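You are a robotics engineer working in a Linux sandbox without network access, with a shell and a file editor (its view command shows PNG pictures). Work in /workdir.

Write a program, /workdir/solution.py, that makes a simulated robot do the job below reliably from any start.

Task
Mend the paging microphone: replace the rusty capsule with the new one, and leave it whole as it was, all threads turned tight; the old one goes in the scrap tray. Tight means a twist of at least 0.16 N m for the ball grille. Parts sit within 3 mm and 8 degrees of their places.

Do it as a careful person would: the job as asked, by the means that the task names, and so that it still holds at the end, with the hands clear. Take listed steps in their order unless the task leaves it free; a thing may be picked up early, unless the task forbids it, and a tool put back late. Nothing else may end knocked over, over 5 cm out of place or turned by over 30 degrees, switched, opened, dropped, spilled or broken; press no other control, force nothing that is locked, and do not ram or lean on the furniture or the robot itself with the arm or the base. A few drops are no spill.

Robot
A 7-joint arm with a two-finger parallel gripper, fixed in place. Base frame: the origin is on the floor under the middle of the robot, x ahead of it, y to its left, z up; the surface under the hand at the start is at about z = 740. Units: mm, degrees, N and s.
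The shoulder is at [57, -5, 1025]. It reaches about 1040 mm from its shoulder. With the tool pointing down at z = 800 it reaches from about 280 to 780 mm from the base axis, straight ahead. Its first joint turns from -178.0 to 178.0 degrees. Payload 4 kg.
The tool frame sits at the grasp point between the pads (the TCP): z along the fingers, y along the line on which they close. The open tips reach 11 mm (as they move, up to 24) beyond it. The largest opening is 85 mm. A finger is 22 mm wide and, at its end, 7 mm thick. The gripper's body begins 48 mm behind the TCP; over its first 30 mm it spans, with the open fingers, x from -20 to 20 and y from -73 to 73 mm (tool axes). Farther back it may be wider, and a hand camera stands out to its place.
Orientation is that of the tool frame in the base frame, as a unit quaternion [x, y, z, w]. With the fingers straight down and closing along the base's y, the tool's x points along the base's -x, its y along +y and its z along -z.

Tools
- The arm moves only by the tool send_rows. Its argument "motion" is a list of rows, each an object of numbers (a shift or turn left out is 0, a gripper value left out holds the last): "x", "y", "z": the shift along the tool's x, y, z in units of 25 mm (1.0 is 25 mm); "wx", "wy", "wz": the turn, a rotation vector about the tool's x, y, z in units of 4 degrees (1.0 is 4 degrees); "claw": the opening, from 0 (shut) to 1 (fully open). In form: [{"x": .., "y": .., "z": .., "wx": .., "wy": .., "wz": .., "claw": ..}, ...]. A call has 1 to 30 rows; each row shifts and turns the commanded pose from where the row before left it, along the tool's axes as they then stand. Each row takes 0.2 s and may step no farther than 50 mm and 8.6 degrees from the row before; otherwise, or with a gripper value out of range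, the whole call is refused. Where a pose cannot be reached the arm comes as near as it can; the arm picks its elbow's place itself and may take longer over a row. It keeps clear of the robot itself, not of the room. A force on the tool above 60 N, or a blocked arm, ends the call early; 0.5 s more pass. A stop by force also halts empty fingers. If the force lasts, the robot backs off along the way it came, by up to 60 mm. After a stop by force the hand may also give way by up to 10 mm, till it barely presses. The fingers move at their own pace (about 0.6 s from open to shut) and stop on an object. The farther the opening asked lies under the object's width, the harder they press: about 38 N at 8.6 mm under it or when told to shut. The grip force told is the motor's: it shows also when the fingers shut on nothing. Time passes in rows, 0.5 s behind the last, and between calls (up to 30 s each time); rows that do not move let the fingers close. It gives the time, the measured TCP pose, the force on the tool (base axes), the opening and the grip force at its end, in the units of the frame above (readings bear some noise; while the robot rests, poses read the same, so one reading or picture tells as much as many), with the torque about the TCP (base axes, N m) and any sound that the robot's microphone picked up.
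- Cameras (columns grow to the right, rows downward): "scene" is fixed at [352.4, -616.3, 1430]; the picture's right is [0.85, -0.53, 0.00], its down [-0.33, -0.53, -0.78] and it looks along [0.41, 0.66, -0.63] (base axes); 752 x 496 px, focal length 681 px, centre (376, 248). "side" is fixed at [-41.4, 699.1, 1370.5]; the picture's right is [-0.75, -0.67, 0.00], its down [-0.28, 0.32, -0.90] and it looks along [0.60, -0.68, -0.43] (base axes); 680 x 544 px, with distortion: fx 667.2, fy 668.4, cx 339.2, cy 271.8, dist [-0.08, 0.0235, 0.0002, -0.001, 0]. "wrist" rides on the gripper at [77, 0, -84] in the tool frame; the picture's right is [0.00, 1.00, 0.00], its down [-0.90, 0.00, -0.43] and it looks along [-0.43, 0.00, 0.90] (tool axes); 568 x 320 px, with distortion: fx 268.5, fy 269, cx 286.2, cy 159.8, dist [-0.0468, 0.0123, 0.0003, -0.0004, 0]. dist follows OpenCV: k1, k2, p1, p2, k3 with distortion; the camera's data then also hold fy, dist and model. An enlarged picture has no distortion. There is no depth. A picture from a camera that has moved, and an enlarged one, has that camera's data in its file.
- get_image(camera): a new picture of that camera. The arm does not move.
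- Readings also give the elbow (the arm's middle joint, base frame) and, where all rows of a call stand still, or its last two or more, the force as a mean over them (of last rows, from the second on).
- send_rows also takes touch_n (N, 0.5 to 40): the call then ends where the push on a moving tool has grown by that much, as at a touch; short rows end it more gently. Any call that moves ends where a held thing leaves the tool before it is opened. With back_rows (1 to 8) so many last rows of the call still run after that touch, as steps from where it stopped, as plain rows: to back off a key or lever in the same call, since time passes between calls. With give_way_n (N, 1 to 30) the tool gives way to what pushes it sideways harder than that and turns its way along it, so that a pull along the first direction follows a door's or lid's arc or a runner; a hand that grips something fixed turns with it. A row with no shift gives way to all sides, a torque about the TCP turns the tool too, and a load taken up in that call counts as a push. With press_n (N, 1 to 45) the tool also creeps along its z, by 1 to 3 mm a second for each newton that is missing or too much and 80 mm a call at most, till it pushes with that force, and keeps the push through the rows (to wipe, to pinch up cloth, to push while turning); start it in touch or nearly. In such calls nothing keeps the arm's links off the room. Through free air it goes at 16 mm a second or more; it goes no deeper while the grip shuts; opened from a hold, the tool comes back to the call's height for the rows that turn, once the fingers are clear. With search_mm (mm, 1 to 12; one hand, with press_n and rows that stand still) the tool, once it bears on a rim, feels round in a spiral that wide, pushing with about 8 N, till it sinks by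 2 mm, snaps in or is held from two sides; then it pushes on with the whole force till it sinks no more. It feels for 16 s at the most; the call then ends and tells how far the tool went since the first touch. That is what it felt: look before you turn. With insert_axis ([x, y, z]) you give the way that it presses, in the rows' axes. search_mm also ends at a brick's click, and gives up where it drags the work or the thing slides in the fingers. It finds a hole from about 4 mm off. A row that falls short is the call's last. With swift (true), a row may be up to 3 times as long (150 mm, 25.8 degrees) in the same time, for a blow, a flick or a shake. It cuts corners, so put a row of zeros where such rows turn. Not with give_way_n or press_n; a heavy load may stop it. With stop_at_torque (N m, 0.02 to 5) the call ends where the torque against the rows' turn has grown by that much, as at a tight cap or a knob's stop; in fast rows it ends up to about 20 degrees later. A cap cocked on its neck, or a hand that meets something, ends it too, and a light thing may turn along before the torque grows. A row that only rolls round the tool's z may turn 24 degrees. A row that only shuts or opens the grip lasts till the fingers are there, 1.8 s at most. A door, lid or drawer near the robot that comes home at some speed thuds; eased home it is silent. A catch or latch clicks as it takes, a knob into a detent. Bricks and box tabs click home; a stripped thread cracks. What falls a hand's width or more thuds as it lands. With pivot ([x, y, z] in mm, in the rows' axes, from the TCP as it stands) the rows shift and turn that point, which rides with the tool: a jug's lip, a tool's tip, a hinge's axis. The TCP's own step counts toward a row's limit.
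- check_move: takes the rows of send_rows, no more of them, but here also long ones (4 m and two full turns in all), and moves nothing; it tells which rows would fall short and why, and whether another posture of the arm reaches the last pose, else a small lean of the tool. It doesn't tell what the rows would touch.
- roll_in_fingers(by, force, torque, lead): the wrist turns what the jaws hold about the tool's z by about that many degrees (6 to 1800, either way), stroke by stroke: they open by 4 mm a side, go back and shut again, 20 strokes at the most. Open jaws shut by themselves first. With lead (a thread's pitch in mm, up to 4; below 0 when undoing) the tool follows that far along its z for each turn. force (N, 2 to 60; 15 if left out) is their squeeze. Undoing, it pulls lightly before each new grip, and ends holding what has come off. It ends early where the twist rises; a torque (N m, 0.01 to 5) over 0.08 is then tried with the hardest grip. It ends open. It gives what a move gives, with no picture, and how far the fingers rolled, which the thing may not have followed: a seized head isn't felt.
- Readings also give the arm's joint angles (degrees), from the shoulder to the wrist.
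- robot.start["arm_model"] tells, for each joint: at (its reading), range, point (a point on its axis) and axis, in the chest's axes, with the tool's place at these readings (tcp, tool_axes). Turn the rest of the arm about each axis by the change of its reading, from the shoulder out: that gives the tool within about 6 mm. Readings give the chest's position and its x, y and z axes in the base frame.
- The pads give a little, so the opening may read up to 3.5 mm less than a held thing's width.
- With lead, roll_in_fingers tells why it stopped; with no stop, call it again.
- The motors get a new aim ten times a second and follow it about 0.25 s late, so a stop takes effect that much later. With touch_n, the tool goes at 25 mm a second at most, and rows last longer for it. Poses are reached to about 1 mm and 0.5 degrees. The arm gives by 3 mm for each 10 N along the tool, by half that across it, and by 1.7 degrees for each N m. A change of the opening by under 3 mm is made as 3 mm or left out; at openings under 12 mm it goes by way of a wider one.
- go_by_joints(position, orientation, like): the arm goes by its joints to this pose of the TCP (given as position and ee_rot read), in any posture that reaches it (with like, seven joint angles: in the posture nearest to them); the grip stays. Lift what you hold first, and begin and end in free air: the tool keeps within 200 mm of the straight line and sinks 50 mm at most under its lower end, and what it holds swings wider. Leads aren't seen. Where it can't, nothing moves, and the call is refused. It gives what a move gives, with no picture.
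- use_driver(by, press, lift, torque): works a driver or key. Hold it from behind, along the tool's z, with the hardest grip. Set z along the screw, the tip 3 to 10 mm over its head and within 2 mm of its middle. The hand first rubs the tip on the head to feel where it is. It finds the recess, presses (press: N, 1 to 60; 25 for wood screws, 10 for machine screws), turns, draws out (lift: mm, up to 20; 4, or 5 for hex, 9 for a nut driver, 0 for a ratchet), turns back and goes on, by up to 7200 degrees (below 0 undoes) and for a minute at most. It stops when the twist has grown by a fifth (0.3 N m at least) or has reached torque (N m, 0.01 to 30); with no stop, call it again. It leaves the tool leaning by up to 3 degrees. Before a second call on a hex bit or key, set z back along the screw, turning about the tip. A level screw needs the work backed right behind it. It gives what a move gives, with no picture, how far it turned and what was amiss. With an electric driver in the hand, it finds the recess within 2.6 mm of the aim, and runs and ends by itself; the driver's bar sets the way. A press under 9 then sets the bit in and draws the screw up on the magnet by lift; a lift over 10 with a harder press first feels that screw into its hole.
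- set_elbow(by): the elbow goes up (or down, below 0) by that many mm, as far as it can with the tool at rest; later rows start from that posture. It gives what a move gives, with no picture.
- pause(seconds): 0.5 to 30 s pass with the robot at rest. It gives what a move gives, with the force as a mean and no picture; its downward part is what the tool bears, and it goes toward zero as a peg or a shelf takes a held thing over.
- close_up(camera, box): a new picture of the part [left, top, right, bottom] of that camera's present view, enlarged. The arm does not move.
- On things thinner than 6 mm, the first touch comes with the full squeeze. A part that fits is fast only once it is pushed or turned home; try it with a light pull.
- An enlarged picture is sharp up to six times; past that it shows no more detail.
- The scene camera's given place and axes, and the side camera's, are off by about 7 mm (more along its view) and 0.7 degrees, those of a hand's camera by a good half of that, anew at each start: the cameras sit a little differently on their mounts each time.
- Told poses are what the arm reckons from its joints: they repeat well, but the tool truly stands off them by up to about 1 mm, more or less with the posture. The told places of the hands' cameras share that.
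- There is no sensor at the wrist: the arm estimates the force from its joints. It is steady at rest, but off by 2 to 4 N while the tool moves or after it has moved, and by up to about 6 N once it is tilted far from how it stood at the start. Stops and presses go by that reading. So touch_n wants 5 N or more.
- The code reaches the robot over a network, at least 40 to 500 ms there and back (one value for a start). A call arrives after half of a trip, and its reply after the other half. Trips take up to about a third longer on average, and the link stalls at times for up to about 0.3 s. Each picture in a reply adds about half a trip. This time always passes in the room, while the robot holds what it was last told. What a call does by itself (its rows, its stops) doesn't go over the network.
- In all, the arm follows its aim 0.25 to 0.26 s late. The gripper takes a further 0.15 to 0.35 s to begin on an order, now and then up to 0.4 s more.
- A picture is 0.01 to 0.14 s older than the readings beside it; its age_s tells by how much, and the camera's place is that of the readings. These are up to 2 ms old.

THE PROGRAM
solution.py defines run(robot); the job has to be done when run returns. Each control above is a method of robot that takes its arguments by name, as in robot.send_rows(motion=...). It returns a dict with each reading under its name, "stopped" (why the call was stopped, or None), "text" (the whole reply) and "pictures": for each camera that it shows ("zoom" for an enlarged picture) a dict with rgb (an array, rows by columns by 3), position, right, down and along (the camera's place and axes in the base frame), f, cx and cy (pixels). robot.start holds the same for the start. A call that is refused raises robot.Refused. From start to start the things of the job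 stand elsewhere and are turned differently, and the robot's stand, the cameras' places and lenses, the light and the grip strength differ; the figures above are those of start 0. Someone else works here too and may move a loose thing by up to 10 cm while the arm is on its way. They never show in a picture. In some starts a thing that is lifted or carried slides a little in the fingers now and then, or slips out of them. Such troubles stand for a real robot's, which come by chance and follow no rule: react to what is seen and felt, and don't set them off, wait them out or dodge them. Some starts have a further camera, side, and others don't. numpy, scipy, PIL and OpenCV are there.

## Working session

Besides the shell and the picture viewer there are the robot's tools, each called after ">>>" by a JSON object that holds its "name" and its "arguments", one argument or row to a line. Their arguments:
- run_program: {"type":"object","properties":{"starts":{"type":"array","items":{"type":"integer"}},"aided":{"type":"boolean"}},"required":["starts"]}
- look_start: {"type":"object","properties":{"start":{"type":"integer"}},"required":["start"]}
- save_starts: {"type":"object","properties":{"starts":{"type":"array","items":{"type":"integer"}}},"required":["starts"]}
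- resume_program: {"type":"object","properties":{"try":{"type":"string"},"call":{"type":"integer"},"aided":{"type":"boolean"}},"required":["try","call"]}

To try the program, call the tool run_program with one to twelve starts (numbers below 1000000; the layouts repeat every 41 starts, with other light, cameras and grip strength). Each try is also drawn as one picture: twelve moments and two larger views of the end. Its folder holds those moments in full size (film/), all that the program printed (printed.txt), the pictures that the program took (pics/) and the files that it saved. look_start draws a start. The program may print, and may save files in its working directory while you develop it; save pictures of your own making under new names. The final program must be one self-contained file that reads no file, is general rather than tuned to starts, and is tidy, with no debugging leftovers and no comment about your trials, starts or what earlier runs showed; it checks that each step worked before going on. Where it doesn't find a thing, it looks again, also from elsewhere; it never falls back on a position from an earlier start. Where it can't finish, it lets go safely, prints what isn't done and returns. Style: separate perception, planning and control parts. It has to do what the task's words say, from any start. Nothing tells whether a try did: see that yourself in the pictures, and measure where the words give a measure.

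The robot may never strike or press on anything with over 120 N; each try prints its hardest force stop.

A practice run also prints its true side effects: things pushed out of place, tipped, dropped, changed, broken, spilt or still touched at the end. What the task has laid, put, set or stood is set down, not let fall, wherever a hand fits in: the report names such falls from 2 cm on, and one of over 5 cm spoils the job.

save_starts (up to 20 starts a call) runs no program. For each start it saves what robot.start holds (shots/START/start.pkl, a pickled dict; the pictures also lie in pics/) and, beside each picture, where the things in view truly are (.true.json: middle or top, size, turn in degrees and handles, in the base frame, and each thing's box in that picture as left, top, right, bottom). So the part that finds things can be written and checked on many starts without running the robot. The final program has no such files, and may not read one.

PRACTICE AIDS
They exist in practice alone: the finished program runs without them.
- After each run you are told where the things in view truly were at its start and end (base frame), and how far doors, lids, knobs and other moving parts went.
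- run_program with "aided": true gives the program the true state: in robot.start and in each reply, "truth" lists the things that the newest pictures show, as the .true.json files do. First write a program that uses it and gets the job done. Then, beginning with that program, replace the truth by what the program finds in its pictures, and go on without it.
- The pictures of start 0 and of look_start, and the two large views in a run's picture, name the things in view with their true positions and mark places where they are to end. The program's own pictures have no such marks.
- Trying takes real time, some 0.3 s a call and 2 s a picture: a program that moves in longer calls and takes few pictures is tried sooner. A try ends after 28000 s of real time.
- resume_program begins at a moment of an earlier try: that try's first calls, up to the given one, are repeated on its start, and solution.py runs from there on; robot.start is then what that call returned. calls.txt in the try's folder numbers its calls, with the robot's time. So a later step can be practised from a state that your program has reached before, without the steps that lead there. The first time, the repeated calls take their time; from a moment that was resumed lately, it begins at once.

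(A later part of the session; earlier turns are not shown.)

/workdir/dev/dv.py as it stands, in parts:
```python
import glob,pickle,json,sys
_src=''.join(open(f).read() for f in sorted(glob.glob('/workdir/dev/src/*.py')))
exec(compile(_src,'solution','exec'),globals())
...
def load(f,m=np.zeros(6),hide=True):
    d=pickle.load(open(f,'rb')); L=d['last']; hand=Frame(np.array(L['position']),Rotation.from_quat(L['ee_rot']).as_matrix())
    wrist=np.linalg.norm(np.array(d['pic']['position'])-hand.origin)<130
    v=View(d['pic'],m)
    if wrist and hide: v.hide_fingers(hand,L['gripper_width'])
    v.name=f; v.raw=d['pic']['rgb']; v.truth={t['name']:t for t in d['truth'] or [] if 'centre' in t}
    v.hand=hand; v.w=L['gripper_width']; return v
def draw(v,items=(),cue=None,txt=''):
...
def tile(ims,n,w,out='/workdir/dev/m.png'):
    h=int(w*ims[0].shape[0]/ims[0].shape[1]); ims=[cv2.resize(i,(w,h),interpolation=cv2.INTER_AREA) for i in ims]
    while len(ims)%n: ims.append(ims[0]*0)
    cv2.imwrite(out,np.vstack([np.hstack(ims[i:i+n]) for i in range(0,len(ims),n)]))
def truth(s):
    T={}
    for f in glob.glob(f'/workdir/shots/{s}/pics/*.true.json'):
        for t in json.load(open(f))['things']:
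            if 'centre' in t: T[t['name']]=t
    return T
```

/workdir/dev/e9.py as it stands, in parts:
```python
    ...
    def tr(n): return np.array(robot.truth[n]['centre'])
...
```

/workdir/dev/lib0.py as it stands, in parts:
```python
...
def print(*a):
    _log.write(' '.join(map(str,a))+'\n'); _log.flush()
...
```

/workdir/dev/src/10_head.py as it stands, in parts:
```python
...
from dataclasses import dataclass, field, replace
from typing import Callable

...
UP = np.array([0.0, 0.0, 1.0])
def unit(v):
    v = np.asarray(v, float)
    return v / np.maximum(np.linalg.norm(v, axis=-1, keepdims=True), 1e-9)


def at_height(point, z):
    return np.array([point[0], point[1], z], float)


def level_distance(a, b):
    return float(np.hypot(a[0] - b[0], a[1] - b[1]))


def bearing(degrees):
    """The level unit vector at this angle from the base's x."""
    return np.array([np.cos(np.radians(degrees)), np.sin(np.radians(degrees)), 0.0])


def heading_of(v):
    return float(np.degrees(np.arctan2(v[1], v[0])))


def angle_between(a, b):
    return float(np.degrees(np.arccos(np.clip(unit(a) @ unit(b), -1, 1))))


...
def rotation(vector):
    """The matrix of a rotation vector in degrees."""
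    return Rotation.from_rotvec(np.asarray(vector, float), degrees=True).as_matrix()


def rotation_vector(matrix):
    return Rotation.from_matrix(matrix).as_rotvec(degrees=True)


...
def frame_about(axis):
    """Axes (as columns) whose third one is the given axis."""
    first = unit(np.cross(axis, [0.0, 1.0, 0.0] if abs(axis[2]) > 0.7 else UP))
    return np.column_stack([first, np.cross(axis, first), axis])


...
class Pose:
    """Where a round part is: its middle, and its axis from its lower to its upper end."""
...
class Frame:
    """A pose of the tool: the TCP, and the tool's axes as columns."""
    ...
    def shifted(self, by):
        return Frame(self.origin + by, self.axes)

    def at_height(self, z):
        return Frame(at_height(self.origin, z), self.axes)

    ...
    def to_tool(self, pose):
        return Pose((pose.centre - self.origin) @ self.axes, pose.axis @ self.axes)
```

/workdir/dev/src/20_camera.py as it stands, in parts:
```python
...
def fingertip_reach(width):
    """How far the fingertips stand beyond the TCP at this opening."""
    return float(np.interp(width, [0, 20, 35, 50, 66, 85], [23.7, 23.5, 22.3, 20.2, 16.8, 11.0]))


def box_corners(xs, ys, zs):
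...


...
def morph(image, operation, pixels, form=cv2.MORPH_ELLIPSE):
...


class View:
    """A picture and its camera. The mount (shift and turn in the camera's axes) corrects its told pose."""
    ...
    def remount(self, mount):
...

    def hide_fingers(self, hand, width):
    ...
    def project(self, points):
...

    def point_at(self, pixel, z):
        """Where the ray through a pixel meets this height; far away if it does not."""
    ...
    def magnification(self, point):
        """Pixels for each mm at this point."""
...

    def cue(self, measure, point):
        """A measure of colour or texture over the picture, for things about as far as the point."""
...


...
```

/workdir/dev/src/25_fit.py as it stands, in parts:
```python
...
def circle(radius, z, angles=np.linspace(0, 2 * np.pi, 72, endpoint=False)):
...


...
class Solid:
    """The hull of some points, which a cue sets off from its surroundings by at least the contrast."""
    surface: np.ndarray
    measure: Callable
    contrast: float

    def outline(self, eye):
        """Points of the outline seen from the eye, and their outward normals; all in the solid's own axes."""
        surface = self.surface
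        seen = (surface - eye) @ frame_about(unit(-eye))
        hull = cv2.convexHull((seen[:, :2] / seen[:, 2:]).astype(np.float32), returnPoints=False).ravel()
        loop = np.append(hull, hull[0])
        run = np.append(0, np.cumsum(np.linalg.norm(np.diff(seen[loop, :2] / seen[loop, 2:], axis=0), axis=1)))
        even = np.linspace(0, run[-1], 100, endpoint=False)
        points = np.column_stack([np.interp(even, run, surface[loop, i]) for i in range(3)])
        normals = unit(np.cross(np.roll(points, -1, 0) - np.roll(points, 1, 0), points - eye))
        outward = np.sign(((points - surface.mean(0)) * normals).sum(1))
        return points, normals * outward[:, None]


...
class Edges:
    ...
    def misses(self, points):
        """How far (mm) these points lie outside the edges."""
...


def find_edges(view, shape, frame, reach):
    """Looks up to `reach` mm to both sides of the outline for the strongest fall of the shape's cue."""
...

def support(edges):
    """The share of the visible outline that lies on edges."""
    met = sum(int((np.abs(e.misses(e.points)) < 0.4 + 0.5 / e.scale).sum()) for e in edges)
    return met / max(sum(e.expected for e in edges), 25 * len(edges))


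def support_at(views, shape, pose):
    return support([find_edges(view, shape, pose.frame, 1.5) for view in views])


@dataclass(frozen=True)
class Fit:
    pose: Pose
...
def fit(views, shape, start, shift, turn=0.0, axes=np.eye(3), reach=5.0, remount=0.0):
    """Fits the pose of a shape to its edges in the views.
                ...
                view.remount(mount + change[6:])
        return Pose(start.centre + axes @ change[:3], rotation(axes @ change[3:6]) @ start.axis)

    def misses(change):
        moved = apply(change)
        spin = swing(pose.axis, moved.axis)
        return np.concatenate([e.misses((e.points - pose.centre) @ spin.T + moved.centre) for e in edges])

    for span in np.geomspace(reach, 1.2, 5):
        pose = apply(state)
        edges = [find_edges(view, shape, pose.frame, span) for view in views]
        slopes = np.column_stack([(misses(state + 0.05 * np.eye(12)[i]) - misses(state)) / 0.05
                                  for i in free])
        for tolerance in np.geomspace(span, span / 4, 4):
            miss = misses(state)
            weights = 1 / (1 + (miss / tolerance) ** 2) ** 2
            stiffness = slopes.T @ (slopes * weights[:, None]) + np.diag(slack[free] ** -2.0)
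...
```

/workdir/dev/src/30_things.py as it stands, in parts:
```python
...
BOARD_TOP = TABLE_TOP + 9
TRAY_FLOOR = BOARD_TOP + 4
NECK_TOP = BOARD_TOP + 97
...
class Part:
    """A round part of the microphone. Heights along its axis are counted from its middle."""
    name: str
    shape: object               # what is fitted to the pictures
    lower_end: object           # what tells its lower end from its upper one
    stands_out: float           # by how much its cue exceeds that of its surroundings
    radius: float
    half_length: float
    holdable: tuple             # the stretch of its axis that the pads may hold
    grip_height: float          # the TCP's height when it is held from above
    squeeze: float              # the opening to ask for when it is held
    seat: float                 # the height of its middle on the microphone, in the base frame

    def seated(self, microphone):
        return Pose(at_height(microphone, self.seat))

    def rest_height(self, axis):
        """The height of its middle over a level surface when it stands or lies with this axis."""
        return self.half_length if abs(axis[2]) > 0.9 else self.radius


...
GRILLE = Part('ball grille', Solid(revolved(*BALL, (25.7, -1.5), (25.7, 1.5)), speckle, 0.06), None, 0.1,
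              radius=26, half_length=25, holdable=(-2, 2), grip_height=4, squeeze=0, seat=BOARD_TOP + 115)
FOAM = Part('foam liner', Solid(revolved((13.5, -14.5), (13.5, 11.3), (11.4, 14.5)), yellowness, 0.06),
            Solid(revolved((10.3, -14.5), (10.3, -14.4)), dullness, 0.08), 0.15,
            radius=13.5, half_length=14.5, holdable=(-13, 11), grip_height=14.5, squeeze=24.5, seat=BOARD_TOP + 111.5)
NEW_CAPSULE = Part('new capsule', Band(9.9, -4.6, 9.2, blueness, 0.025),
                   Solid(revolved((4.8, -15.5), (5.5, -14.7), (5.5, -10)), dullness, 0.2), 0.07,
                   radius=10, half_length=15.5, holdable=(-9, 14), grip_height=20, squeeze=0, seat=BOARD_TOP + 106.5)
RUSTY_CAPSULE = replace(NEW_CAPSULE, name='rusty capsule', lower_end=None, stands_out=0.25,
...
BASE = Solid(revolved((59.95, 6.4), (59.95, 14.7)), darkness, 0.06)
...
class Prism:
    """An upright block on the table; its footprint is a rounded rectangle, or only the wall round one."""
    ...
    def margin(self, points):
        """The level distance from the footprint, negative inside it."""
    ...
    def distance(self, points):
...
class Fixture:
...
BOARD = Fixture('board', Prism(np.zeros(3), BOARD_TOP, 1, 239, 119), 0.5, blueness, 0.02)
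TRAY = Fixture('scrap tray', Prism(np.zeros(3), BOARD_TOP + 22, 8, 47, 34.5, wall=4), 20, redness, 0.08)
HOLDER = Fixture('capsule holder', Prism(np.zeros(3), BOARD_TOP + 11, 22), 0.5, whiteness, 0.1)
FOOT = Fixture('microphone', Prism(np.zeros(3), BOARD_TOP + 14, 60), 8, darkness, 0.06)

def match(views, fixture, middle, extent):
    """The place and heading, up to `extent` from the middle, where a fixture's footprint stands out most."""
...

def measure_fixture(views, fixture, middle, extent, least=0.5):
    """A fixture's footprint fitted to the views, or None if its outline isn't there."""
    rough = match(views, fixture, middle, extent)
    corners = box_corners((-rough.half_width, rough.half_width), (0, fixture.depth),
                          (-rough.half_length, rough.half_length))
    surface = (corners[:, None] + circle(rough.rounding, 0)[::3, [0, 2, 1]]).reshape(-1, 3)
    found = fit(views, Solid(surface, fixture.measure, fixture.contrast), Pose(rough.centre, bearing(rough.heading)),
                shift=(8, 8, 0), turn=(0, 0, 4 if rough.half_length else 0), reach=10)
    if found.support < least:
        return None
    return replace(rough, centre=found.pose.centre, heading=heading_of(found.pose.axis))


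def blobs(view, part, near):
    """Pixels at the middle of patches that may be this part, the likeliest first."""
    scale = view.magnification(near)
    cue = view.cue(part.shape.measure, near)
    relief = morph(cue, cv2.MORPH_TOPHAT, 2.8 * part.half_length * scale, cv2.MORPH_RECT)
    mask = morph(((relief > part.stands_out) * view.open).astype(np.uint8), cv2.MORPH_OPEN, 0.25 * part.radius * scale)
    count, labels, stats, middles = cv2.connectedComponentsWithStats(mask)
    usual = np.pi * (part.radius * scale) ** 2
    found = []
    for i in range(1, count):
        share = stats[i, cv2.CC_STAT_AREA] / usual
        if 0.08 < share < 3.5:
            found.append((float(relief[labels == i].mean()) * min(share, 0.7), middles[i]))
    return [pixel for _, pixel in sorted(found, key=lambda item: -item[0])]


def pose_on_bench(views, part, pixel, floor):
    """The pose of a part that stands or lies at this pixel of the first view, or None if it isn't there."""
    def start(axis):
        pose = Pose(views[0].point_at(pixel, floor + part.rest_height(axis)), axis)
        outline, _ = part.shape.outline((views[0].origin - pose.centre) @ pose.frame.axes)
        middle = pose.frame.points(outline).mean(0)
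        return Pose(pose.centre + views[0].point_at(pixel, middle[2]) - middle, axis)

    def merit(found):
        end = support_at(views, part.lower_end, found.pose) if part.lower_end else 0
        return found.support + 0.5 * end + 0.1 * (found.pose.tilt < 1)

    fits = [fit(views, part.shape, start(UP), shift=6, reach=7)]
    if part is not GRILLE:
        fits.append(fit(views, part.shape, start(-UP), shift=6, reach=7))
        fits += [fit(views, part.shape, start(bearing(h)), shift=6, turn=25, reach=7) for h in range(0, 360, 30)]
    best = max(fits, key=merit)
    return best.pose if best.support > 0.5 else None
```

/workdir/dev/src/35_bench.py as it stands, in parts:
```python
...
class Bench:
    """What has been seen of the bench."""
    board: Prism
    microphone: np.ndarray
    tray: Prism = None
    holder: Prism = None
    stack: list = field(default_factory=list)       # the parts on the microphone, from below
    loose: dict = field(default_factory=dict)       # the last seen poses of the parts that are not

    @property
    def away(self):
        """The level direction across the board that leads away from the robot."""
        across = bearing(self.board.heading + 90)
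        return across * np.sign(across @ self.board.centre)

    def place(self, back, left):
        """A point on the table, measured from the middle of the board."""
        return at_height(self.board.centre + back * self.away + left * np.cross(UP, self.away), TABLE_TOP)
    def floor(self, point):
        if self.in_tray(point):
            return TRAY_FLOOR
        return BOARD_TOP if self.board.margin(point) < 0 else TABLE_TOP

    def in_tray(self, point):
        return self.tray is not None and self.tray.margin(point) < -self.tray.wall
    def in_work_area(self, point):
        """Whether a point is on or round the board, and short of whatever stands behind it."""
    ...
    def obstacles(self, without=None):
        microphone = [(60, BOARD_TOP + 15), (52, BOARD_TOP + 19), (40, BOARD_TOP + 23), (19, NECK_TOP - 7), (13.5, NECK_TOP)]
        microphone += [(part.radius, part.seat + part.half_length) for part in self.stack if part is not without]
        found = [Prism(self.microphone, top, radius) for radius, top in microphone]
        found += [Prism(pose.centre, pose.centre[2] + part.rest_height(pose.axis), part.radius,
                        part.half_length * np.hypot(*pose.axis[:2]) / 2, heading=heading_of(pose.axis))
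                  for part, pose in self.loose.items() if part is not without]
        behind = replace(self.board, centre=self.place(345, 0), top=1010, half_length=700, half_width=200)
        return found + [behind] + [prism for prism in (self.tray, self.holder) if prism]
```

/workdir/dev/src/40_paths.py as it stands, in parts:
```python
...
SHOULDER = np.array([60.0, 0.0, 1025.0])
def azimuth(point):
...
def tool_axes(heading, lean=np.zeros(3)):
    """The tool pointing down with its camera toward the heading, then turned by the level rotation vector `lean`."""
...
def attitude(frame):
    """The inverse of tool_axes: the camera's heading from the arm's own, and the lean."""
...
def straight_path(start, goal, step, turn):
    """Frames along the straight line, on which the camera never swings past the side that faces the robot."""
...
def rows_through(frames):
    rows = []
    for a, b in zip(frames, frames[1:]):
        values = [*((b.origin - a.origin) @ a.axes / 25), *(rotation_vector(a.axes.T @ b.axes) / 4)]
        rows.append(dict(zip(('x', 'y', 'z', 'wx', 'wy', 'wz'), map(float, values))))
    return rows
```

```bash
cd /workdir/dev/src; 
cat > 38_eyes.py <<'EOF'
class Eyes:
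    """Takes the pictures, and knows how the wrist camera truly sits on the hand."""

    def __init__(self, robot, arm):
        self.robot, self.arm = robot, arm
        self.first_hand, self.first_view = arm.frame, View(robot.start['pictures']['wrist'])

    def fixed(self):
        return [View(self.robot.get_image(camera=name)['pictures'][name])
                for name in self.robot.start['pictures'] if name != 'wrist']

    def wide(self):
        return self._wrist_view(self.robot.get_image(camera='wrist')['pictures']['wrist'])

    def close(self, point, half_size):
        """An enlarged wrist picture of what lies within half_size of the point."""
        point = self.first_hand.points(self.arm.frame.to_tool(Pose(point)).centre)
        pixel, half = self.first_view.project(point), half_size * self.first_view.magnification(point)
        low = np.clip(pixel - half, 0, self.first_view.size - 24)
        high = np.clip(pixel + half, low + 24, self.first_view.size)
        box = [int(edge) for edge in (*low, *high)]
        return self._wrist_view(self.robot.close_up(camera='wrist', box=box)['pictures']['zoom'])

    def calibrate(self, views, microphone):
        """Fits the camera's mount, and the microphone's place, to views of its base from all round."""
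        found = fit(views, BASE, Pose(microphone), shift=(10, 10, 0), reach=10, remount=(4, 4, 6, 0.4, 0.4, 0.4))
        if found.support < 0.5:
            return None
        self.first_view.remount(found.mount)
        return found.pose.centre

    def _wrist_view(self, picture):
        view = View(picture, self.first_view.mount)
        view.hide_fingers(self.arm.frame, self.arm.width)
        return view


EOF
cat > 50_arm.py <<'EOF'
# ======================================================================================
# Control: the arm
# ======================================================================================

class Mishap(Exception):
    """A step has not gone as planned, so that the bench has to be looked at anew."""


class Arm:
    """Moves the tool; keeps the pose that was commanded, the latest reading and the sounds that were heard."""
    ROW_SHIFT, ROW_TURN, ROW_ROLL = 25.0, 7.5, 23.0

    def __init__(self, robot):
        self.robot = robot
        self.reading = robot.start
        self.aim = self.frame
        self.sounds = []

    @property
    def frame(self):
        return Frame(np.array(self.reading['position'], float), Rotation.from_quat(self.reading['ee_rot']).as_matrix())

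    @property
    def width(self):
        return self.reading['gripper_width']

    @property
    def torque(self):
        """The torque about the vertical that the work puts on the tool."""
        return self.reading['ft_torque'][2]

    def _take(self, reply):
        self.reading = reply
        for line in reply['text'].splitlines():
            if line.startswith('heard'):
                self.sounds += re.findall(r'snap|pop|thud|crack', line)
        return reply['stopped']

    def follow(self, frames, **options):
        """Runs through the frames and tells why the tool was stopped, if it was."""
        yielding = 'press_n' in options or 'give_way_n' in options
        for first in range(0, len(frames), 30):
            leg = frames[first:first + 30]
            stopped = self._take(self.robot.send_rows(motion=rows_through([self.aim] + leg), **options))
            self.aim = self.frame if stopped or yielding else leg[-1]
            if stopped:
                return stopped
        return None

    def move(self, goal, step=ROW_SHIFT, **options):
        """Goes to a goal in free air, where the measured pose tells how well the commanded one is known."""
        stopped = self.follow(straight_path(self.aim, goal, step, self.ROW_TURN), **options)
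        if stopped:
            raise Mishap(stopped)
        gap, turn = self.frame.origin - self.aim.origin, rotation_vector(self.frame.axes @ self.aim.axes.T)
        trust = 1.0 if np.linalg.norm(gap) > 3 or np.linalg.norm(turn) > 2 else 0.3
        self.aim = Frame(self.aim.origin + trust * gap, rotation(trust * turn) @ self.aim.axes)

    def shift(self, by, step=ROW_SHIFT, **options):
        self.move(self.aim.shifted(by), step, **options)

    def feel(self, by, force, step=3.0):
        """Shifts the tool until it meets this force; tells whether it was stopped."""
        path = straight_path(self.aim, self.aim.shifted(by), step, self.ROW_TURN)
        return bool(self.follow(path, touch_n=force))

    def press_down(self, force, rows, **options):
        down = (-UP @ self.aim.axes).tolist()
        return self.follow([self.aim] * rows, press_n=force, insert_axis=down, **options)

    def roll(self, degrees, step=ROW_ROLL, sink=0.0, **options):
        """Turns the tool about its own z, while it sinks along it."""
        shares = np.linspace(0, 1, int(np.ceil(abs(degrees) / step)) + 1)[1:]
        return self.follow([Frame(self.aim.points(share * sink * UP), self.aim.axes @ rotation(share * degrees * UP))
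                            for share in shares], **options)

    def grip(self, opening):
        self._take(self.robot.send_rows(motion=[{'claw': min(opening / 85, 1.0)}]))

    def can_follow(self, goals):
        """Whether the arm reaches all the way through these goals."""
        path = [self.aim]
        for goal in goals:
            path += straight_path(path[-1], goal, 70, 25)
        return 'fall short' not in self.robot.check_move(motion=rows_through(path)[:30])['text']

    def go_by_joints(self, goal):
        """Goes to a goal high over the bench, with the elbow up and the wrist in the middle of its range."""
        self._take(self.robot.go_by_joints(position=goal.origin.tolist(),
                                           orientation=Rotation.from_matrix(goal.axes).as_quat().tolist(),
                                           like=[azimuth(goal.origin), 30, 0, 70, 0, 80, 0]))
        self.aim = self.frame


EOF
cat > 42_hand.py <<'EOF'
# ======================================================================================
# Planning: room for the hand, and ease for the arm
# ======================================================================================

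UPPER_ARM, FOREARM, HAND_LENGTH = 421.0, 314.0, 310.0
PAD_HALF_WIDTH, PAD_LENGTH = 11.0, 37.0


def box_points(xs, ys, zs, spacing):
    ticks = [np.linspace(low, high, int(np.ceil(abs(high - low) / spacing)) + 1) for low, high in (xs, ys, zs)]
    return box_corners(*ticks)


HAND_BODY = np.vstack([box_points((-20, 20), (-73, 73), (-78, -48), 20),
                       box_points((-43, 43), (-43, 43), (-300, -78), 24),
                       box_points((-62, -40), (-25, 25), (-130, -90), 20),
                       box_points((62, 98), (-18, 18), (-115, -82), 18),
                       box_points((40, 80), (-45, 45), (-165, -140), 20)])


@cache
def finger_points(opening):
    tip, inner, across = fingertip_reach(opening), opening / 2, (-PAD_HALF_WIDTH, PAD_HALF_WIDTH)
    finger = np.vstack([box_points(across, (inner, inner + 7.5), (tip - 4, tip), 4),
                        box_points(across, (inner, inner + 15), (tip - PAD_LENGTH, tip - 6), 8),
                        box_points((-20, 20), (inner, inner + 32), (-48, tip - 33), 14)])
    return np.vstack([finger, finger * [1, -1, 1]])


def clearance(points, prisms):
    return min(float(prism.distance(points).min()) for prism in prisms)


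def room(bench, part, frame, opening, width):
    """The room to spare round the hand as it closes on a part, or opens from it; negative if there is none."""
    fingers = frame.points(np.vstack([finger_points(opening), finger_points(width)]))
    surfaces, obstacles = bench.surfaces(), bench.obstacles(without=part)
    if clearance(fingers, surfaces) < 1.4:
        return -1.0
    return min(clearance(fingers, obstacles) - 1.2, clearance(frame.points(HAND_BODY), surfaces + obstacles) - 10)


def strain(frame):
    """How awkward a pose is for the arm with its elbow up: near 0 when easy, over 1 when too much."""
    along = frame.axes[:, 2]
    line = frame.origin - HAND_LENGTH * along - SHOULDER
    span = np.linalg.norm(line)
    level = unit(np.cross(UP, line))
    sag = np.arccos(np.clip((span ** 2 + FOREARM ** 2 - UPPER_ARM ** 2) / (2 * span * FOREARM), -1, 1))
    forearm = rotation(level * np.degrees(sag)) @ unit(line)
    hinge = unit(np.cross(forearm, along))
    loads = [(span - 530) / 180, (angle_between(forearm, along) - 65) / 47, angle_between(hinge, level) / 125,
             angle_between(hinge, -frame.axes[:, 1]) / 160, attitude(frame)[0] / 155]
    return float(np.max(np.abs(loads)) ** 4)


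def lean_of(frame):
    return angle_between(frame.axes[:, 2], -UP)


def travel_height(bench, start, goal, load):
    """The lowest height at which the tool, with the points of what it carries, passes over everything."""
    points = np.vstack([finger_points(0), finger_points(85), HAND_BODY, load])
    path = [start] + straight_path(start, goal, 25, 15)
    height, headroom = max(start.origin[2], goal.origin[2]), bench.headroom()
    while height < 1060 and any(clearance(frame.at_height(height).points(points), headroom) < 0 for frame in path):
        height += 8
    return height


def viewpoint(bench, target, distance, twist, lean=0.0):
    """The tool aimed at a target from above; it leans outward as far as the arm needs, and keeps off everything."""
    def aimed(angle, back):
        axes = tool_axes(azimuth(target) + twist, angle * bearing(azimuth(target) - 90))
        return Frame(target - back * axes[:, 2], axes)

    def fits(frame):
        span = np.linalg.norm(frame.origin - HAND_LENGTH * frame.axes[:, 2] - SHOULDER)
        points = frame.points(np.vstack([finger_points(0), finger_points(85), HAND_BODY]))
        return span < 690 and (bench is None or clearance(points, bench.headroom()) >= 0)

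    options = [aimed(lean + more, distance + back) for back in range(0, 200, 20) for more in range(0, 31, 5)]
    return next(filter(fits, options), options[-1])


EOF
cat > 44_grasps.py <<'EOF'
# ======================================================================================
# Planning: grasps and places
# ======================================================================================

@dataclass(frozen=True, eq=False)
class Grip:
    """A way to hold a part: its pose in the tool frame, and its width between the pads."""
    part: Part
    pose: Pose
    width: float
    weakness: float = 0.0
    leaves_end_free: bool = True

    @property
    def from_above(self):
        return self.pose.axis[2] < -0.99

    @property
    def squeeze(self):
        """The opening to ask for."""
        return self.width - self.part.give if self.part.give else 0.0

    def frames(self, target):
        """The tool frames in which the held part has the target pose, all round its axis."""
        for turn in range(0, 360, 10):
            axes = frame_about(target.axis) @ rotation(turn * UP) @ frame_about(self.pose.axis).T
            yield Frame(target.centre - axes @ self.pose.centre, axes)


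@dataclass(frozen=True)
class Grasp:
    grip: Grip
    frame: Frame
    opening: float
    cost: float

    @property
    def way_out(self):
        """The steepest direction in which the part leaves the open fingers."""
        closing = self.frame.axes[:, 1]
        return unit(UP - closing * (closing @ UP))


def top_grip(part):
    return Grip(part, Pose(part.grip_height * UP, -UP), 2 * part.radius)


def side_grips(part):
    """Grips across the part, with the fingers slanted to its axis and the camera looking at its side."""
    width, (low, high) = 2 * part.radius, part.holdable
    tip, run = fingertip_reach(width), np.arange(-40, 40, 0.5)
    for slant, depth in itertools.product(np.radians([40, 50, 60, 75, 90, 110, 135]), (4, 6, 8)):
        axis, deeper = np.array([-np.sin(slant), 0, -np.cos(slant)]), np.array([-np.cos(slant), 0, np.sin(slant)])
        line = deeper * (tip * deeper[2] + PAD_HALF_WIDTH * abs(deeper[0]) - depth) + np.outer(run, axis)
        chord = line[(np.abs(line[:, 0]) <= PAD_HALF_WIDTH) & (line[:, 2] <= tip)]
        half = len(chord) / 4
        for station in np.arange(low + 2, high, 3.0):
            held = min(station + half, high) - max(station - half, low)
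            centre = chord.mean(0) - station * axis
            lowest = ((finger_points(width) - centre) @ axis).min()
            if held >= 7:
                yield Grip(part, Pose(centre, axis), width, 6 / held + 2 / depth, lowest > low + 1.5)


def end_grips(part):
    """Grips from end to end, for a part that lies too close to something else."""
    width = 2 * part.half_length
    for depth, side in itertools.product((5, 8), (-1, 1)):
        pose = Pose((fingertip_reach(width) - depth) * UP, np.array([0.0, side, 0.0]))
        yield Grip(part, pose, width, 1 + 2 / depth, False)


def easiest_frame(bench, grip, targets, most_lean):
    """The tool frame that brings a held part to one of the target poses with the least strain, or None."""
    frames = [frame for target in targets for frame in grip.frames(target) if lean_of(frame) <= most_lean]
    for frame in sorted(frames, key=lambda frame: strain(frame) + 3 * abs(frame.axes[2, 1])):
        if strain(frame) < 1 and room(bench, grip.part, frame, grip.width + 10, grip.width) >= 0:
            return frame
    return None


def plan_mounting(bench, grip):
    """The tool frame that holds the part in its seat on the microphone, or None if the grip is no good for it."""
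    if not grip.leaves_end_free:
        return None
    return easiest_frame(bench, grip, [grip.part.seated(bench.microphone)], 76)


def plan_setting_down(bench, grip, spot):
    """The tool frame that stands the part on a spot, or else lays it there so that it is easy to take up."""
    axes = [UP] if grip.from_above else [bearing(azimuth(spot) + side * 110) for side in (-1, 1)]
    targets = [Pose(at_height(spot, bench.floor(spot) + grip.part.rest_height(axis)), axis) for axis in axes]
    return easiest_frame(bench, grip, targets, 52)


def plan_grasps(bench, part, pose, to_mount):
    """The grasps of a loose part, the best first. Those that allow no mounting count as worse if it is wanted."""
    grips = [top_grip(part)] if pose.tilt < 12 else [*side_grips(part), *end_grips(part)]
    options = []
    for grip in grips:
        mounting = plan_mounting(bench, grip) if to_mount else None
        sequel = strain(mounting) + lean_of(mounting) / 90 if mounting else 4 * to_mount
        for frame in grip.frames(pose):
            roll = abs(frame.axes[2, 1])
            if lean_of(frame) <= 52 and roll < 0.45 and strain(frame) < 1:
                cost = grip.weakness + sequel + strain(frame) + 4 * roll
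                options += [Grasp(grip, frame, min(grip.width + gap, 85), cost + 5 / gap) for gap in part.gaps]
    grasps = []
    for grasp in sorted(options, key=lambda grasp: grasp.cost):
        spare = min(room(bench, part, grasp.frame.shifted(back * grasp.way_out), grasp.opening, grasp.grip.width)
                    for back in (0, 10))
        if spare >= 0:
            grasps.append(replace(grasp, cost=grasp.cost + 1 / (1 + spare)))
        if len(grasps) >= 12:
            break
    return sorted(grasps, key=lambda grasp: grasp.cost)


def parking_spots(bench, part):
    """Spots on the table in front of the board, those with the most room round them first."""
    spots = [bench.place(back, left) for back in (-185, -200) for left in (60, -60, 0, 120, -120)]
    others = [pose.centre for other, pose in bench.loose.items() if other is not part] + bench.blocked
    return sorted(spots, key=lambda spot: -min([115] + [level_distance(spot, other) for other in others]))


EOF
python3 - <<'EOF'
import re
p='/workdir/dev/src/'
def sub(f,a,b):
    s=open(p+f).read(); assert a in s,(f,a); open(p+f,'w').write(s.replace(a,b))
sub('10_head.py','from typing import','from functools import cache\nfrom typing import')
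sub('30_things.py',"    squeeze: float              # the opening to ask for when it is held\n","    gaps: tuple                 # by how much the fingers may open beyond its width to take it\n    give: float                 # how far it is squeezed if it is soft; a hard part gets the full grip\n")
sub('30_things.py',"grip_height=4, squeeze=0, seat","grip_height=4, gaps=(33, 10), give=0,\n              seat")
sub('30_things.py',"grip_height=14.5, squeeze=24.5, seat","grip_height=14.5, gaps=(16, 6), give=2.5,\n            seat")
sub('30_things.py',"grip_height=20, squeeze=0, seat","grip_height=20, gaps=(14, 5), give=0,\n                   seat")
sub('30_things.py',"8, darkness, 0.06)","8, dullness, 0.15)")
sub('30_things.py',"def blobs(",'''def measure_microphone(views, near, extent):
    """The middle of the microphone's base on the board, up to `extent` from a point, or None."""
    rough = match(views, FOOT, near, extent).centre
    found = fit(views, BASE, Pose(at_height(rough, BOARD_TOP)), shift=(10, 10, 0), reach=10)
    return found.pose.centre if found.support > 0.4 else None


def blobs(''')
sub('35_bench.py',"parts that are not\n","parts that are not\n    blocked: list = field(default_factory=list)     # spots on which nothing could be set down\n")
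sub('35_bench.py',"            return TRAY_FLOOR\n","            return TRAY_FLOOR\n        if self.holder and self.holder.margin(point) < -self.holder.rounding / 2:\n            return self.holder.top - 5\n")
sub('35_bench.py','''        behind = replace(self.board, centre=self.place(345, 0), top=1010, half_length=700, half_width=200)
        return found + [behind] + [prism for prism in (self.tray, self.holder) if prism]
''','''        return found + [self.behind()] + [prism for prism in (self.tray, self.holder) if prism]

    def behind(self):
        """The space behind the board, where other things stand."""
        return replace(self.board, centre=self.place(345, 0), top=1010, half_length=700, half_width=200)

    def headroom(self):
        """What a travelling hand keeps out of: the space of the loose things, and that round the microphone."""
        tallest = max([NECK_TOP] + [part.seat + part.half_length for part in self.stack])
        return [Prism(self.board.centre, BOARD_TOP + 62, 5000), Prism(self.microphone, tallest + 12, 55), self.behind()]

    def sightings(self, view, part):
        """The points of the work area at which this view may show the part, the likeliest first."""
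        height = BOARD_TOP + part.radius
        points = [view.point_at(pixel, height) for pixel in blobs(view, part, view.point_at(view.size / 2, height))]
        return [point for point in points if self.in_work_area(point)]
''')
sub('40_paths.py',"rows.append(dict(zip(('x', 'y', 'z', 'wx', 'wy', 'wz'), map(float, values))))","rows.append(dict(zip(('x', 'y', 'z', 'wx', 'wy', 'wz'), np.round(values, 6).tolist())))")
EOF
cd /workdir; cat > dev/t8.py <<'EOF'
exec(open('/workdir/dev/dv.py').read())
import time
M=pickle.load(open('dev/mounts.pkl','rb'))
for s in (0,3,7,13,25,30):
    m=M[s][:6]; T=truth(s); g=at_height(T['ball grille']['centre'],749); d=f'runs/012_start{s}/'
    t=time.time(); v=load(glob.glob(d+'*survey.pkl')[0]); b=measure_fixture([v],BOARD,g+[100,80,0],250); mic=b and measure_microphone([v],b.centre,200)
    print(s,'board',b and (b.centre-g,round(b.heading,1)),'mic',None if mic is None else mic-g,round(time.time()-t,1))
    vs=[load(f,m) for f in glob.glob(d+'*survey.pkl')+sorted(glob.glob(d+'*cal.pkl'))]
    B=Bench(b,g)
    for fx,n in ((BOARD,'microphone board'),(TRAY,'scrap tray'),(HOLDER,None)):
        t=time.time(); r=measure_fixture(vs,fx,b.centre,230); print('   ',fx.name,r and (r.centre-g,round(r.heading,1)),round(time.time()-t,1))
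    c=np.array(T['new capsule']['centre'])
    print('   sight',[[round(level_distance(p,c)) for p in B.sightings(v,NEW_CAPSULE)] for v in vs])
    for tag,part,pick in (('capz',NEW_CAPSULE,(1,2)),('capz',NEW_CAPSULE,(3,4)),('fparkz',FOAM,(0,1)),('gparkz',GRILLE,(0,1))):
        fs=sorted(glob.glob(d+f'*{tag}.pkl')); vs=[load(fs[i],m) for i in pick]; tr=vs[0].truth[part.name]; c=np.array(tr['centre']); t=time.time()
        bl=blobs(vs[0],part,c)
        p=pose_on_bench(vs,part,bl[0],tr['foot_top_z'][0] if tr['tilt']>80 else c[2]-part.half_length) if bl else None
        print('   ',tag,len(bl),p and (p.centre-c,round(p.tilt),round(heading_of(p.axis))),tr['tilt'],round(time.time()-t,1))
EOF
python3 dev/t8.py
```

```text
0 board None mic None 0.2Traceback (most recent call last):
  File "/workdir/dev/t8.py", line 11, in <module>
    t=time.time(); r=measure_fixture(vs,fx,b.centre,230); print('   ',fx.name,r and (r.centre-g,round(r.heading,1)),round(time.time()-t,1))
                                           ^^^^^^^^
AttributeError: 'NoneType' object has no attribute 'centre'
```

```bash
cd /workdir; cat > dev/t9.py <<'EOF'
exec(open('/workdir/dev/dv.py').read())
ims=[]
for s in (0,3,7,13,25,30):
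    T=truth(s); g=at_height(T['ball grille']['centre'],749); d=f'runs/012_start{s}/'
    v=load(glob.glob(d+'*survey.pkl')[0]); r=match([v],BOARD,g+[100,80,0],250); print(s,r.centre-g,r.heading,measure_fixture([v],BOARD,g+[100,80,0],250,0.0))
    im=draw(v); P=box_corners((-120,120),(-240,240),(0,))+g+[45,0,0]
    for u in v.project(P): cv2.circle(im,tuple(u.astype(int)),3,(0,0,255),-1)
    ims+=[im,draw(v,cue=np.clip(v.cue(blueness,g),-.1,.2))]
tile(ims,4,420)
EOF
python3 dev/t9.py
```

```text
0 [34.  2.  0.] 88 Prism(centre=array([ 720.66, -116.49,  749.  ]), top=749.0, rounding=1, half_length=239, half_width=119, heading=90.88194791782087, wall=0.0)
3 [46.  2.  0.] 92 Prism(centre=array([ 730.14, -168.46,  749.  ]), top=749.0, rounding=1, half_length=239, half_width=119, heading=90.6416025504075, wall=0.0)
7 [46.  2.  0.] 92 Prism(centre=array([ 627.4, -116.7,  749. ]), top=749.0, rounding=1, half_length=239, half_width=119, heading=91.02441524397796, wall=0.0)
13 [52. -4.  0.] 88 Prism(centre=array([ 736.  , -223.74,  749.  ]), top=749.0, rounding=1, half_length=239, half_width=119, heading=90.00902457748134, wall=0.0)
25 [40. -4.  0.] 92 Prism(centre=array([ 673.07, -172.71,  749.  ]), top=749.0, rounding=1, half_length=239, half_width=119, heading=90.29674258104562, wall=0.0)
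30 [46. -4.  0.] 92 Prism(centre=array([ 580.  , -170.97,  749.  ]), top=749.0, rounding=1, half_length=239, half_width=119, heading=91.49135335684234, wall=0.0)
```

View /workdir/dev/m.png

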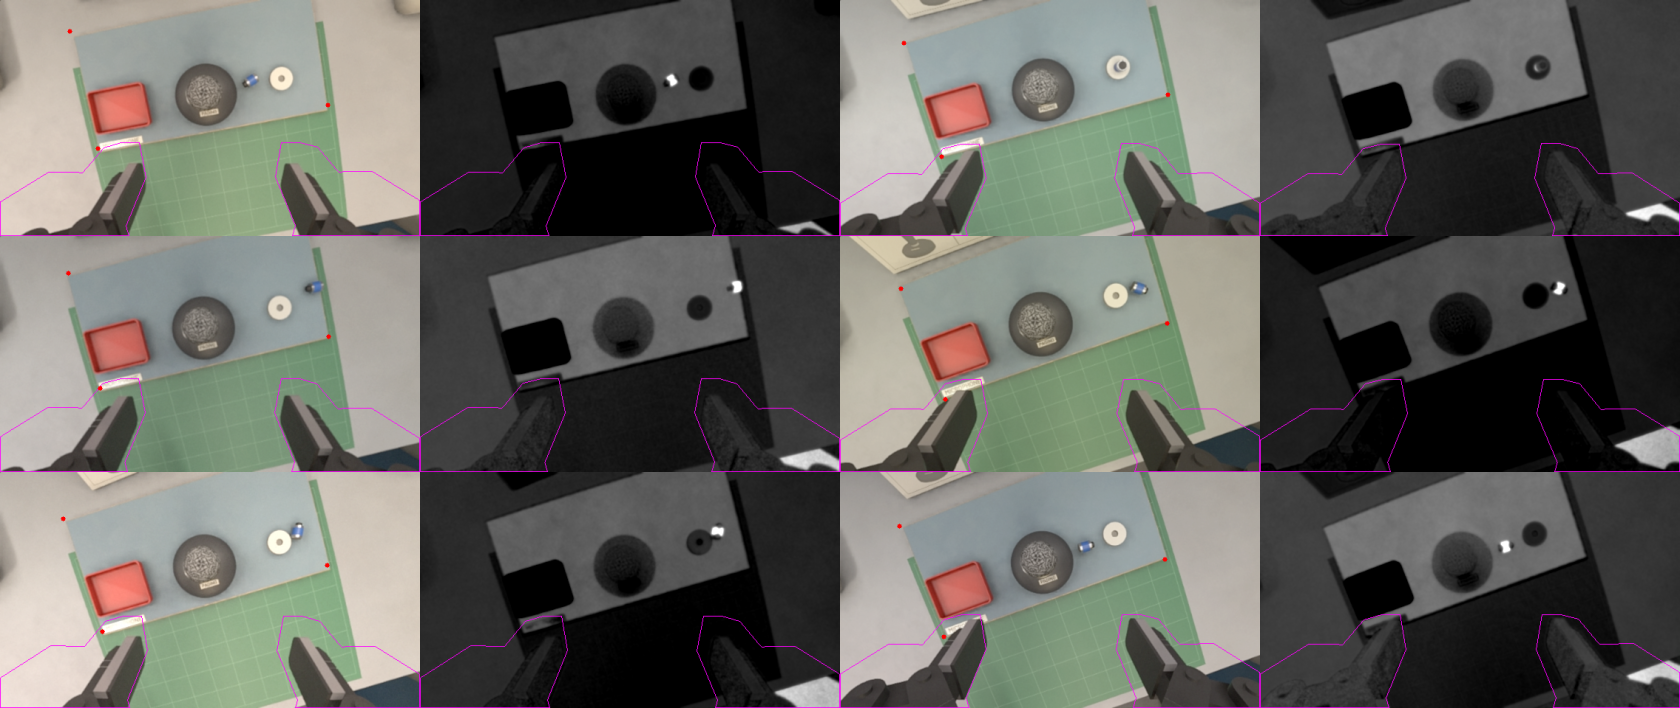

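```bash
cd /workdir; cat > dev/sub.py <<'EOF'
def sub(f,a,b):
    p='/workdir/dev/src/'+f; s=open(p).read(); assert s.count(a)==1,(f,s.count(a),a); open(p,'w').write(s.replace(a,b))
EOF
python3 - <<'EOF'
exec(open('/workdir/dev/sub.py').read())
f='25_fit.py'
sub(f,'''    contrast: float

    def outline(self, eye):
        """Points''','''    contrast: float
    play: float = 0.4           # how closely its outline is expected to fit

    def outline(self, eye):
        """Points''')
sub(f,'''    contrast: float

    def outline(self, eye):
        facing''','''    contrast: float
    play: float = 0.4

    def outline(self, eye):
        facing''')
sub(f,'''def support(edges):
    """The share of the visible outline that lies on edges."""
    met = sum(int((np.abs(e.misses(e.points)) < 0.4 + 0.5 / e.scale).sum()) for e in edges)
    return met / max(sum(e.expected for e in edges), 25 * len(edges))


def support_at(views, shape, pose):
    return support([find_edges(view, shape, pose.frame, 1.5) for view in views])
''','''def support_at(views, shape, pose):
    """The share of the visible outline that lies on edges."""
    edges = [find_edges(view, shape, pose.frame, 3.75 * shape.play) for view in views]
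    met = sum(int((np.abs(e.misses(e.points)) < shape.play + 0.5 / e.scale).sum()) for e in edges)
    return met / max(sum(e.expected for e in edges), 25 * len(edges))
''')
sub(f,"np.geomspace(reach, 1.2, 5)","np.geomspace(reach, 3 * shape.play, 5)")
f='30_things.py'
sub(f,'''Solid(surface, fixture.measure, fixture.contrast), Pose(rough.centre, bearing(rough.heading)),
                shift=(8, 8, 0), turn=(0, 0, 4 if rough.half_length else 0), reach=10)
    if found.support < least:''','''Solid(surface, fixture.measure, fixture.contrast, play=1.5),
                Pose(rough.centre, bearing(rough.heading)), shift=(8, 8, 0), turn=(0, 0, 4), reach=10)
    if found.support < 0.5:''')
sub(f,"extent, least=0.5):","extent):")
sub(f,'''def measure_microphone(views, near, extent):''','''def measure_microphone(views, near, extent, height_slack=0):''')
sub(f,'''shift=(10, 10, 0), reach=10)
    return found.pose.centre if found.support > 0.4 else None''','''shift=(10, 10, height_slack), reach=10)
    return at_height(found.pose.centre, BOARD_TOP) if found.support > 0.4 else None''')
EOF
sed -i 's/b=measure_fixture(\[v\],BOARD,g+\[100,80,0\],250); mic=b and measure_microphone(\[v\],b.centre,200)/b=match([v],BOARD,g+[100,80,0],250); mic=measure_microphone([v],b.centre,200,10)/' dev/t8.py; python3 dev/t8.py
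```

```text
0 board (array([34.,  2.,  0.]), 88) mic [-8.7   0.05  0.  ] 0.2
    board (array([46.95,  1.89,  0.  ]), 89.6) 0.2
    scrap tray (array([  5.26, 171.48,  22.  ]), 89.5) 0.2
    capsule holder (array([   3.03, -149.72,   11.  ]), 0.4) 0.1
   sight [[4, 305, 296, 313, 223, 219], [4, 254, 309, 87, 216, 437, 164], [4, 229, 302, 228, 293, 94], [214, 21, 87]]
    capz 1 (array([-0.69,  0.23, -0.19]), 90, -69) 90 0.4
    capz 1 (array([-0.69,  0.43, -0.04]), 90, -69) 90 0.4
    fparkz 1 (array([-0.6 ,  0.21,  0.75]), 0, 0) 0 0.5
    gparkz 1 (array([-0.35, -0.24,  0.48]), 0, 0) 0 0.1
3 board (array([46.,  2.,  0.]), 92) mic [-0.11 -0.39  0.  ] 0.2
    board (array([47.18,  3.72,  0.  ]), 90.0) 0.2
    scrap tray (array([  4.05, 172.55,  22.  ]), 90.0) 0.2
    capsule holder (array([   4.32, -148.78,   11.  ]), -3.4) 0.1
   sight [[366, 355, 373, 285, 280, 101, 6], [2, 307, 370, 284, 130, 394, 222], [289, 367, 289, 6, 125], [1, 50, 46]]
    capz 4 None 0 0.4
    capz 4 (array([-0.04,  0.5 , -0.6 ]), 0, 0) 0 0.4
    fparkz 1 (array([-0.44,  0.2 ,  0.8 ]), 0, 0) 0 0.4
    gparkz 1 (array([-0.46,  0.49,  0.44]), 0, 0) 0 0.1
7 board (array([46.,  2.,  0.]), 92) mic [-3.23  2.62  0.  ] 0.2
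    board (array([47.12,  1.92,  0.  ]), 90.3) 0.2
    scrap tray (array([  3.49, 171.35,  22.  ]), 90.0) 0.2
    capsule holder (array([   5.21, -150.28,   11.  ]), -0.8) 0.1
   sight [[7, 437, 429, 441, 354, 420, 90, 353], [9, 384, 439, 101, 201, 353], [361, 433, 366, 193, 409, 290], [117, 131]]
    capz 2 None 90 0.4
    capz 3 None 90 0.4
    fparkz 1 (array([-0.38, -0.57,  0.47]), 0, 0) 0 0.4
    gparkz 1 (array([-0.49, -0.19,  0.72]), 0, 0) 0 0.1
13 board (array([52., -4.,  0.]), 88) mic [ 4.28 -0.25  0.  ] 0.2
    board (array([48.27,  3.83,  0.  ]), 90.3) 0.2
    scrap tray (array([  4.45, 172.92,  22.  ]), 90.1) 0.1
    capsule holder (array([   6.26, -148.69,   11.  ]), -1.1) 0.1
   sight [[2, 411, 396, 332, 420, 330, 25, 68, 24], [324, 416, 332, 168, 67, 271, 406, 415], [338, 415, 336, 170, 212, 220, 395], [338, 9, 87, 368]]
    capz 3 (array([0.46, 0.82, 0.15]), 90, 53) 90 0.4
    capz 1 (array([  3.28, -48.24, -15.  ]), 67, -90) 90 0.4
    fparkz 1 (array([0.64, 1.15, 1.03]), 0, 0) 0 0.4
    gparkz 1 (array([0.58, 0.73, 0.42]), 0, 0) 0 0.1
25 board (array([40., -4.,  0.]), 92) mic [-6.95 -1.76  0.  ] 0.2
    board (array([47.65,  3.16,  0.  ]), 89.9) 0.2
    scrap tray (array([  4.79, 172.32,  22.  ]), 89.9) 0.2
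    capsule holder (array([   4.31, -148.52,   11.  ]), 1.6) 0.1
   sight [[1, 403, 392, 409, 322, 320, 87, 351], [346, 398, 406, 417, 164, 80, 319, 264], [328, 403, 335, 156, 217, 379], [12, 82, 356, 86]]
    capz 3 None 90 0.4
    capz 2 (array([ 0.68, -0.15,  0.06]), 90, 154) 90 0.4
    fparkz 1 (array([-0.08,  0.17,  0.87]), 0, 0) 0 0.4
    gparkz 1 (array([0.17, 0.35, 0.42]), 0, 0) 0 0.1
30 board (array([46., -4.,  0.]), 92) mic [ 0.5  -3.73  0.  ] 0.2
    board (array([47.44,  3.2 ,  0.  ]), 90.3) 0.2
    scrap tray (array([  3.44, 172.07,  22.  ]), 90.0) 0.2
    capsule holder (array([   5.39, -149.34,   11.  ]), -1.3) 0.1
   sight [[1, 305, 294, 222, 314, 225, 149, 221], [1, 299, 218, 311, 227, 80, 106, 166, 298], [2, 226, 229, 309, 89, 103, 33, 158], [15]]
    capz 3 (array([-0.23,  0.19,  0.04]), 90, 86) 90 0.4
    capz 4 (array([-0.24,  0.21,  0.34]), 90, 86) 90 0.4
    fparkz 1 (array([-0.06,  0.2 ,  0.56]), 0, 0) 0 0.4
    gparkz 1 (array([-0.74,  0.61,  0.4 ]), 0, 0) 0 0.1
```

```bash
cd /workdir; python3 - <<'EOF'
s=open('/workdir/dev/src/30_things.py').read()
a=s.index('def blobs('); b=s.index('def pose_on_bench')
s=s[:a]+'''def blobs(view, part, near):
    """Pixels at the middle of patches that may be this part, the likeliest first."""
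    size = part.radius * view.magnification(near)
    cue = view.cue(part.shape.measure, near)
    relief = morph(cue, cv2.MORPH_TOPHAT, 3.4 * size, cv2.MORPH_RECT)
    found = []
    for level in part.stands_out * np.array([1, 2]):
        mask = morph(((relief > level) * view.open).astype(np.uint8), cv2.MORPH_OPEN, 0.2 * size)
        count, labels, stats, middles = cv2.connectedComponentsWithStats(mask)
        for i in range(1, count):
            share = stats[i, cv2.CC_STAT_AREA] / (np.pi * size ** 2)
            if 0.08 < share < 3.5:
                away = cv2.distanceTransform((labels != i).astype(np.uint8), cv2.DIST_L2, 3)
                ring = (away > 0.3 * size) & (away < 0.8 * size)
                contrast = np.percentile(cue[labels == i], 75) - np.percentile(cue[ring], 88)
                if contrast > 0.6 * part.stands_out and all(np.linalg.norm(middles[i] - p) > size for _, p in found):
                    found.append((contrast * min(share, 0.5), middles[i]))
    return [pixel for _, pixel in sorted(found, key=lambda item: -item[0])]


'''+s[b:]
open('/workdir/dev/src/30_things.py','w').write(s)
EOF
python3 dev/t8.py | grep -v "board\|tray\|holder"
```

```text
   sight [[4], [3, 303], [4], [214, 14]]
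    capz 1 (array([-0.69,  0.21, -0.2 ]), 90, -69) 90 0.4
    capz 1 (array([-0.69,  0.42, -0.04]), 90, -69) 90 0.4
    fparkz 1 (array([-0.6 ,  0.21,  0.75]), 0, 0) 0 0.4
    gparkz 1 (array([-0.35, -0.24,  0.48]), 0, 0) 0 0.1
   sight [[6], [2], [6], [1]]
    capz 1 (array([-0.21,  0.63, -0.9 ]), 0, 0) 0 0.4
    capz 1 (array([-0.04,  0.5 , -0.6 ]), 0, 0) 0 0.4
    fparkz 1 (array([-0.45,  0.2 ,  0.8 ]), 0, 0) 0 0.4
    gparkz 1 (array([-0.46,  0.48,  0.44]), 0, 0) 0 0.1
   sight [[7], [9], [], [11]]
    capz 1 (array([-0.46, -0.29,  0.01]), 90, -90) 90 0.4
    capz 1 (array([-0.44, -0.75,  0.53]), 90, -90) 90 0.4
    fparkz 1 (array([-0.38, -0.57,  0.47]), 0, 0) 0 0.4
    gparkz 1 (array([-0.49, -0.18,  0.71]), 0, 0) 0 0.1
   sight [[2], [1, 412], [], [6]]
    capz 1 (array([0.46, 0.82, 0.15]), 90, 53) 90 0.4
    capz 2 (array([ 0.45,  0.54, -0.14]), 91, 53) 90 0.4
    fparkz 1 (array([0.64, 1.15, 1.03]), 0, 0) 0 0.4
    gparkz 1 (array([0.58, 0.73, 0.42]), 0, 0) 0 0.1
   sight [[0], [4], [], [13, 356]]
    capz 1 None 90 0.3
    capz 1 (array([ 0.68, -0.15,  0.06]), 90, 154) 90 0.3
    fparkz 1 (array([-0.08,  0.17,  0.87]), 0, 0) 0 0.4
    gparkz 1 (array([0.17, 0.35, 0.42]), 0, 0) 0 0.1
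   sight [[1], [1, 305], [2], [7]]
    capz 1 (array([-0.23,  0.19,  0.04]), 90, 86) 90 0.4
    capz 1 (array([-0.24,  0.21,  0.34]), 90, 86) 90 0.4
    fparkz 1 (array([-0.06,  0.2 ,  0.56]), 0, 0) 0 0.4
    gparkz 1 (array([-0.74,  0.61,  0.4 ]), 0, 0) 0 0.1
```

```bash
cd /workdir; cat > dev/t9.py <<'EOF'
exec(open('/workdir/dev/dv.py').read())
M=pickle.load(open('dev/mounts.pkl','rb')); ims=[]
for s in (25,3):
    m=M[s][:6]; d=f'runs/012_start{s}/'
    fs=sorted(glob.glob(d+'*capz.pkl'))
    for i in (1,2):
        v=load(fs[i],m); c=np.array(v.truth['new capsule']['centre']); pose=Pose(c,bearing(154) if s==25 else UP)
        im=draw(v,[(NEW_CAPSULE.shape,pose)]); print(v.size,blobs(v,NEW_CAPSULE,c),support_at([v],NEW_CAPSULE.shape,pose))
        for u in blobs(v,NEW_CAPSULE,c): cv2.circle(im,tuple(u.astype(int)),6,(0,255,0),-1)
        ims+=[im,draw(v,cue=v.cue(blueness,c))]
for s in (0,3,7,13):
    v=load(glob.glob(f'runs/012_start{s}/*rustyz.pkl')[0]); ims.append(draw(v))
tile(ims,4,300)
EOF
python3 dev/t9.py
```

```text
[568 319] [array([304.76, 234.79])] 0.8333333333333334
[568 319] [array([309.53, 225.3 ])] 0.9777777777777777
[568 319] [array([290.47, 116.07])] 0.5888888888888889
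[568 319] [array([289.59, 101.89])] 0.24444444444444444
```

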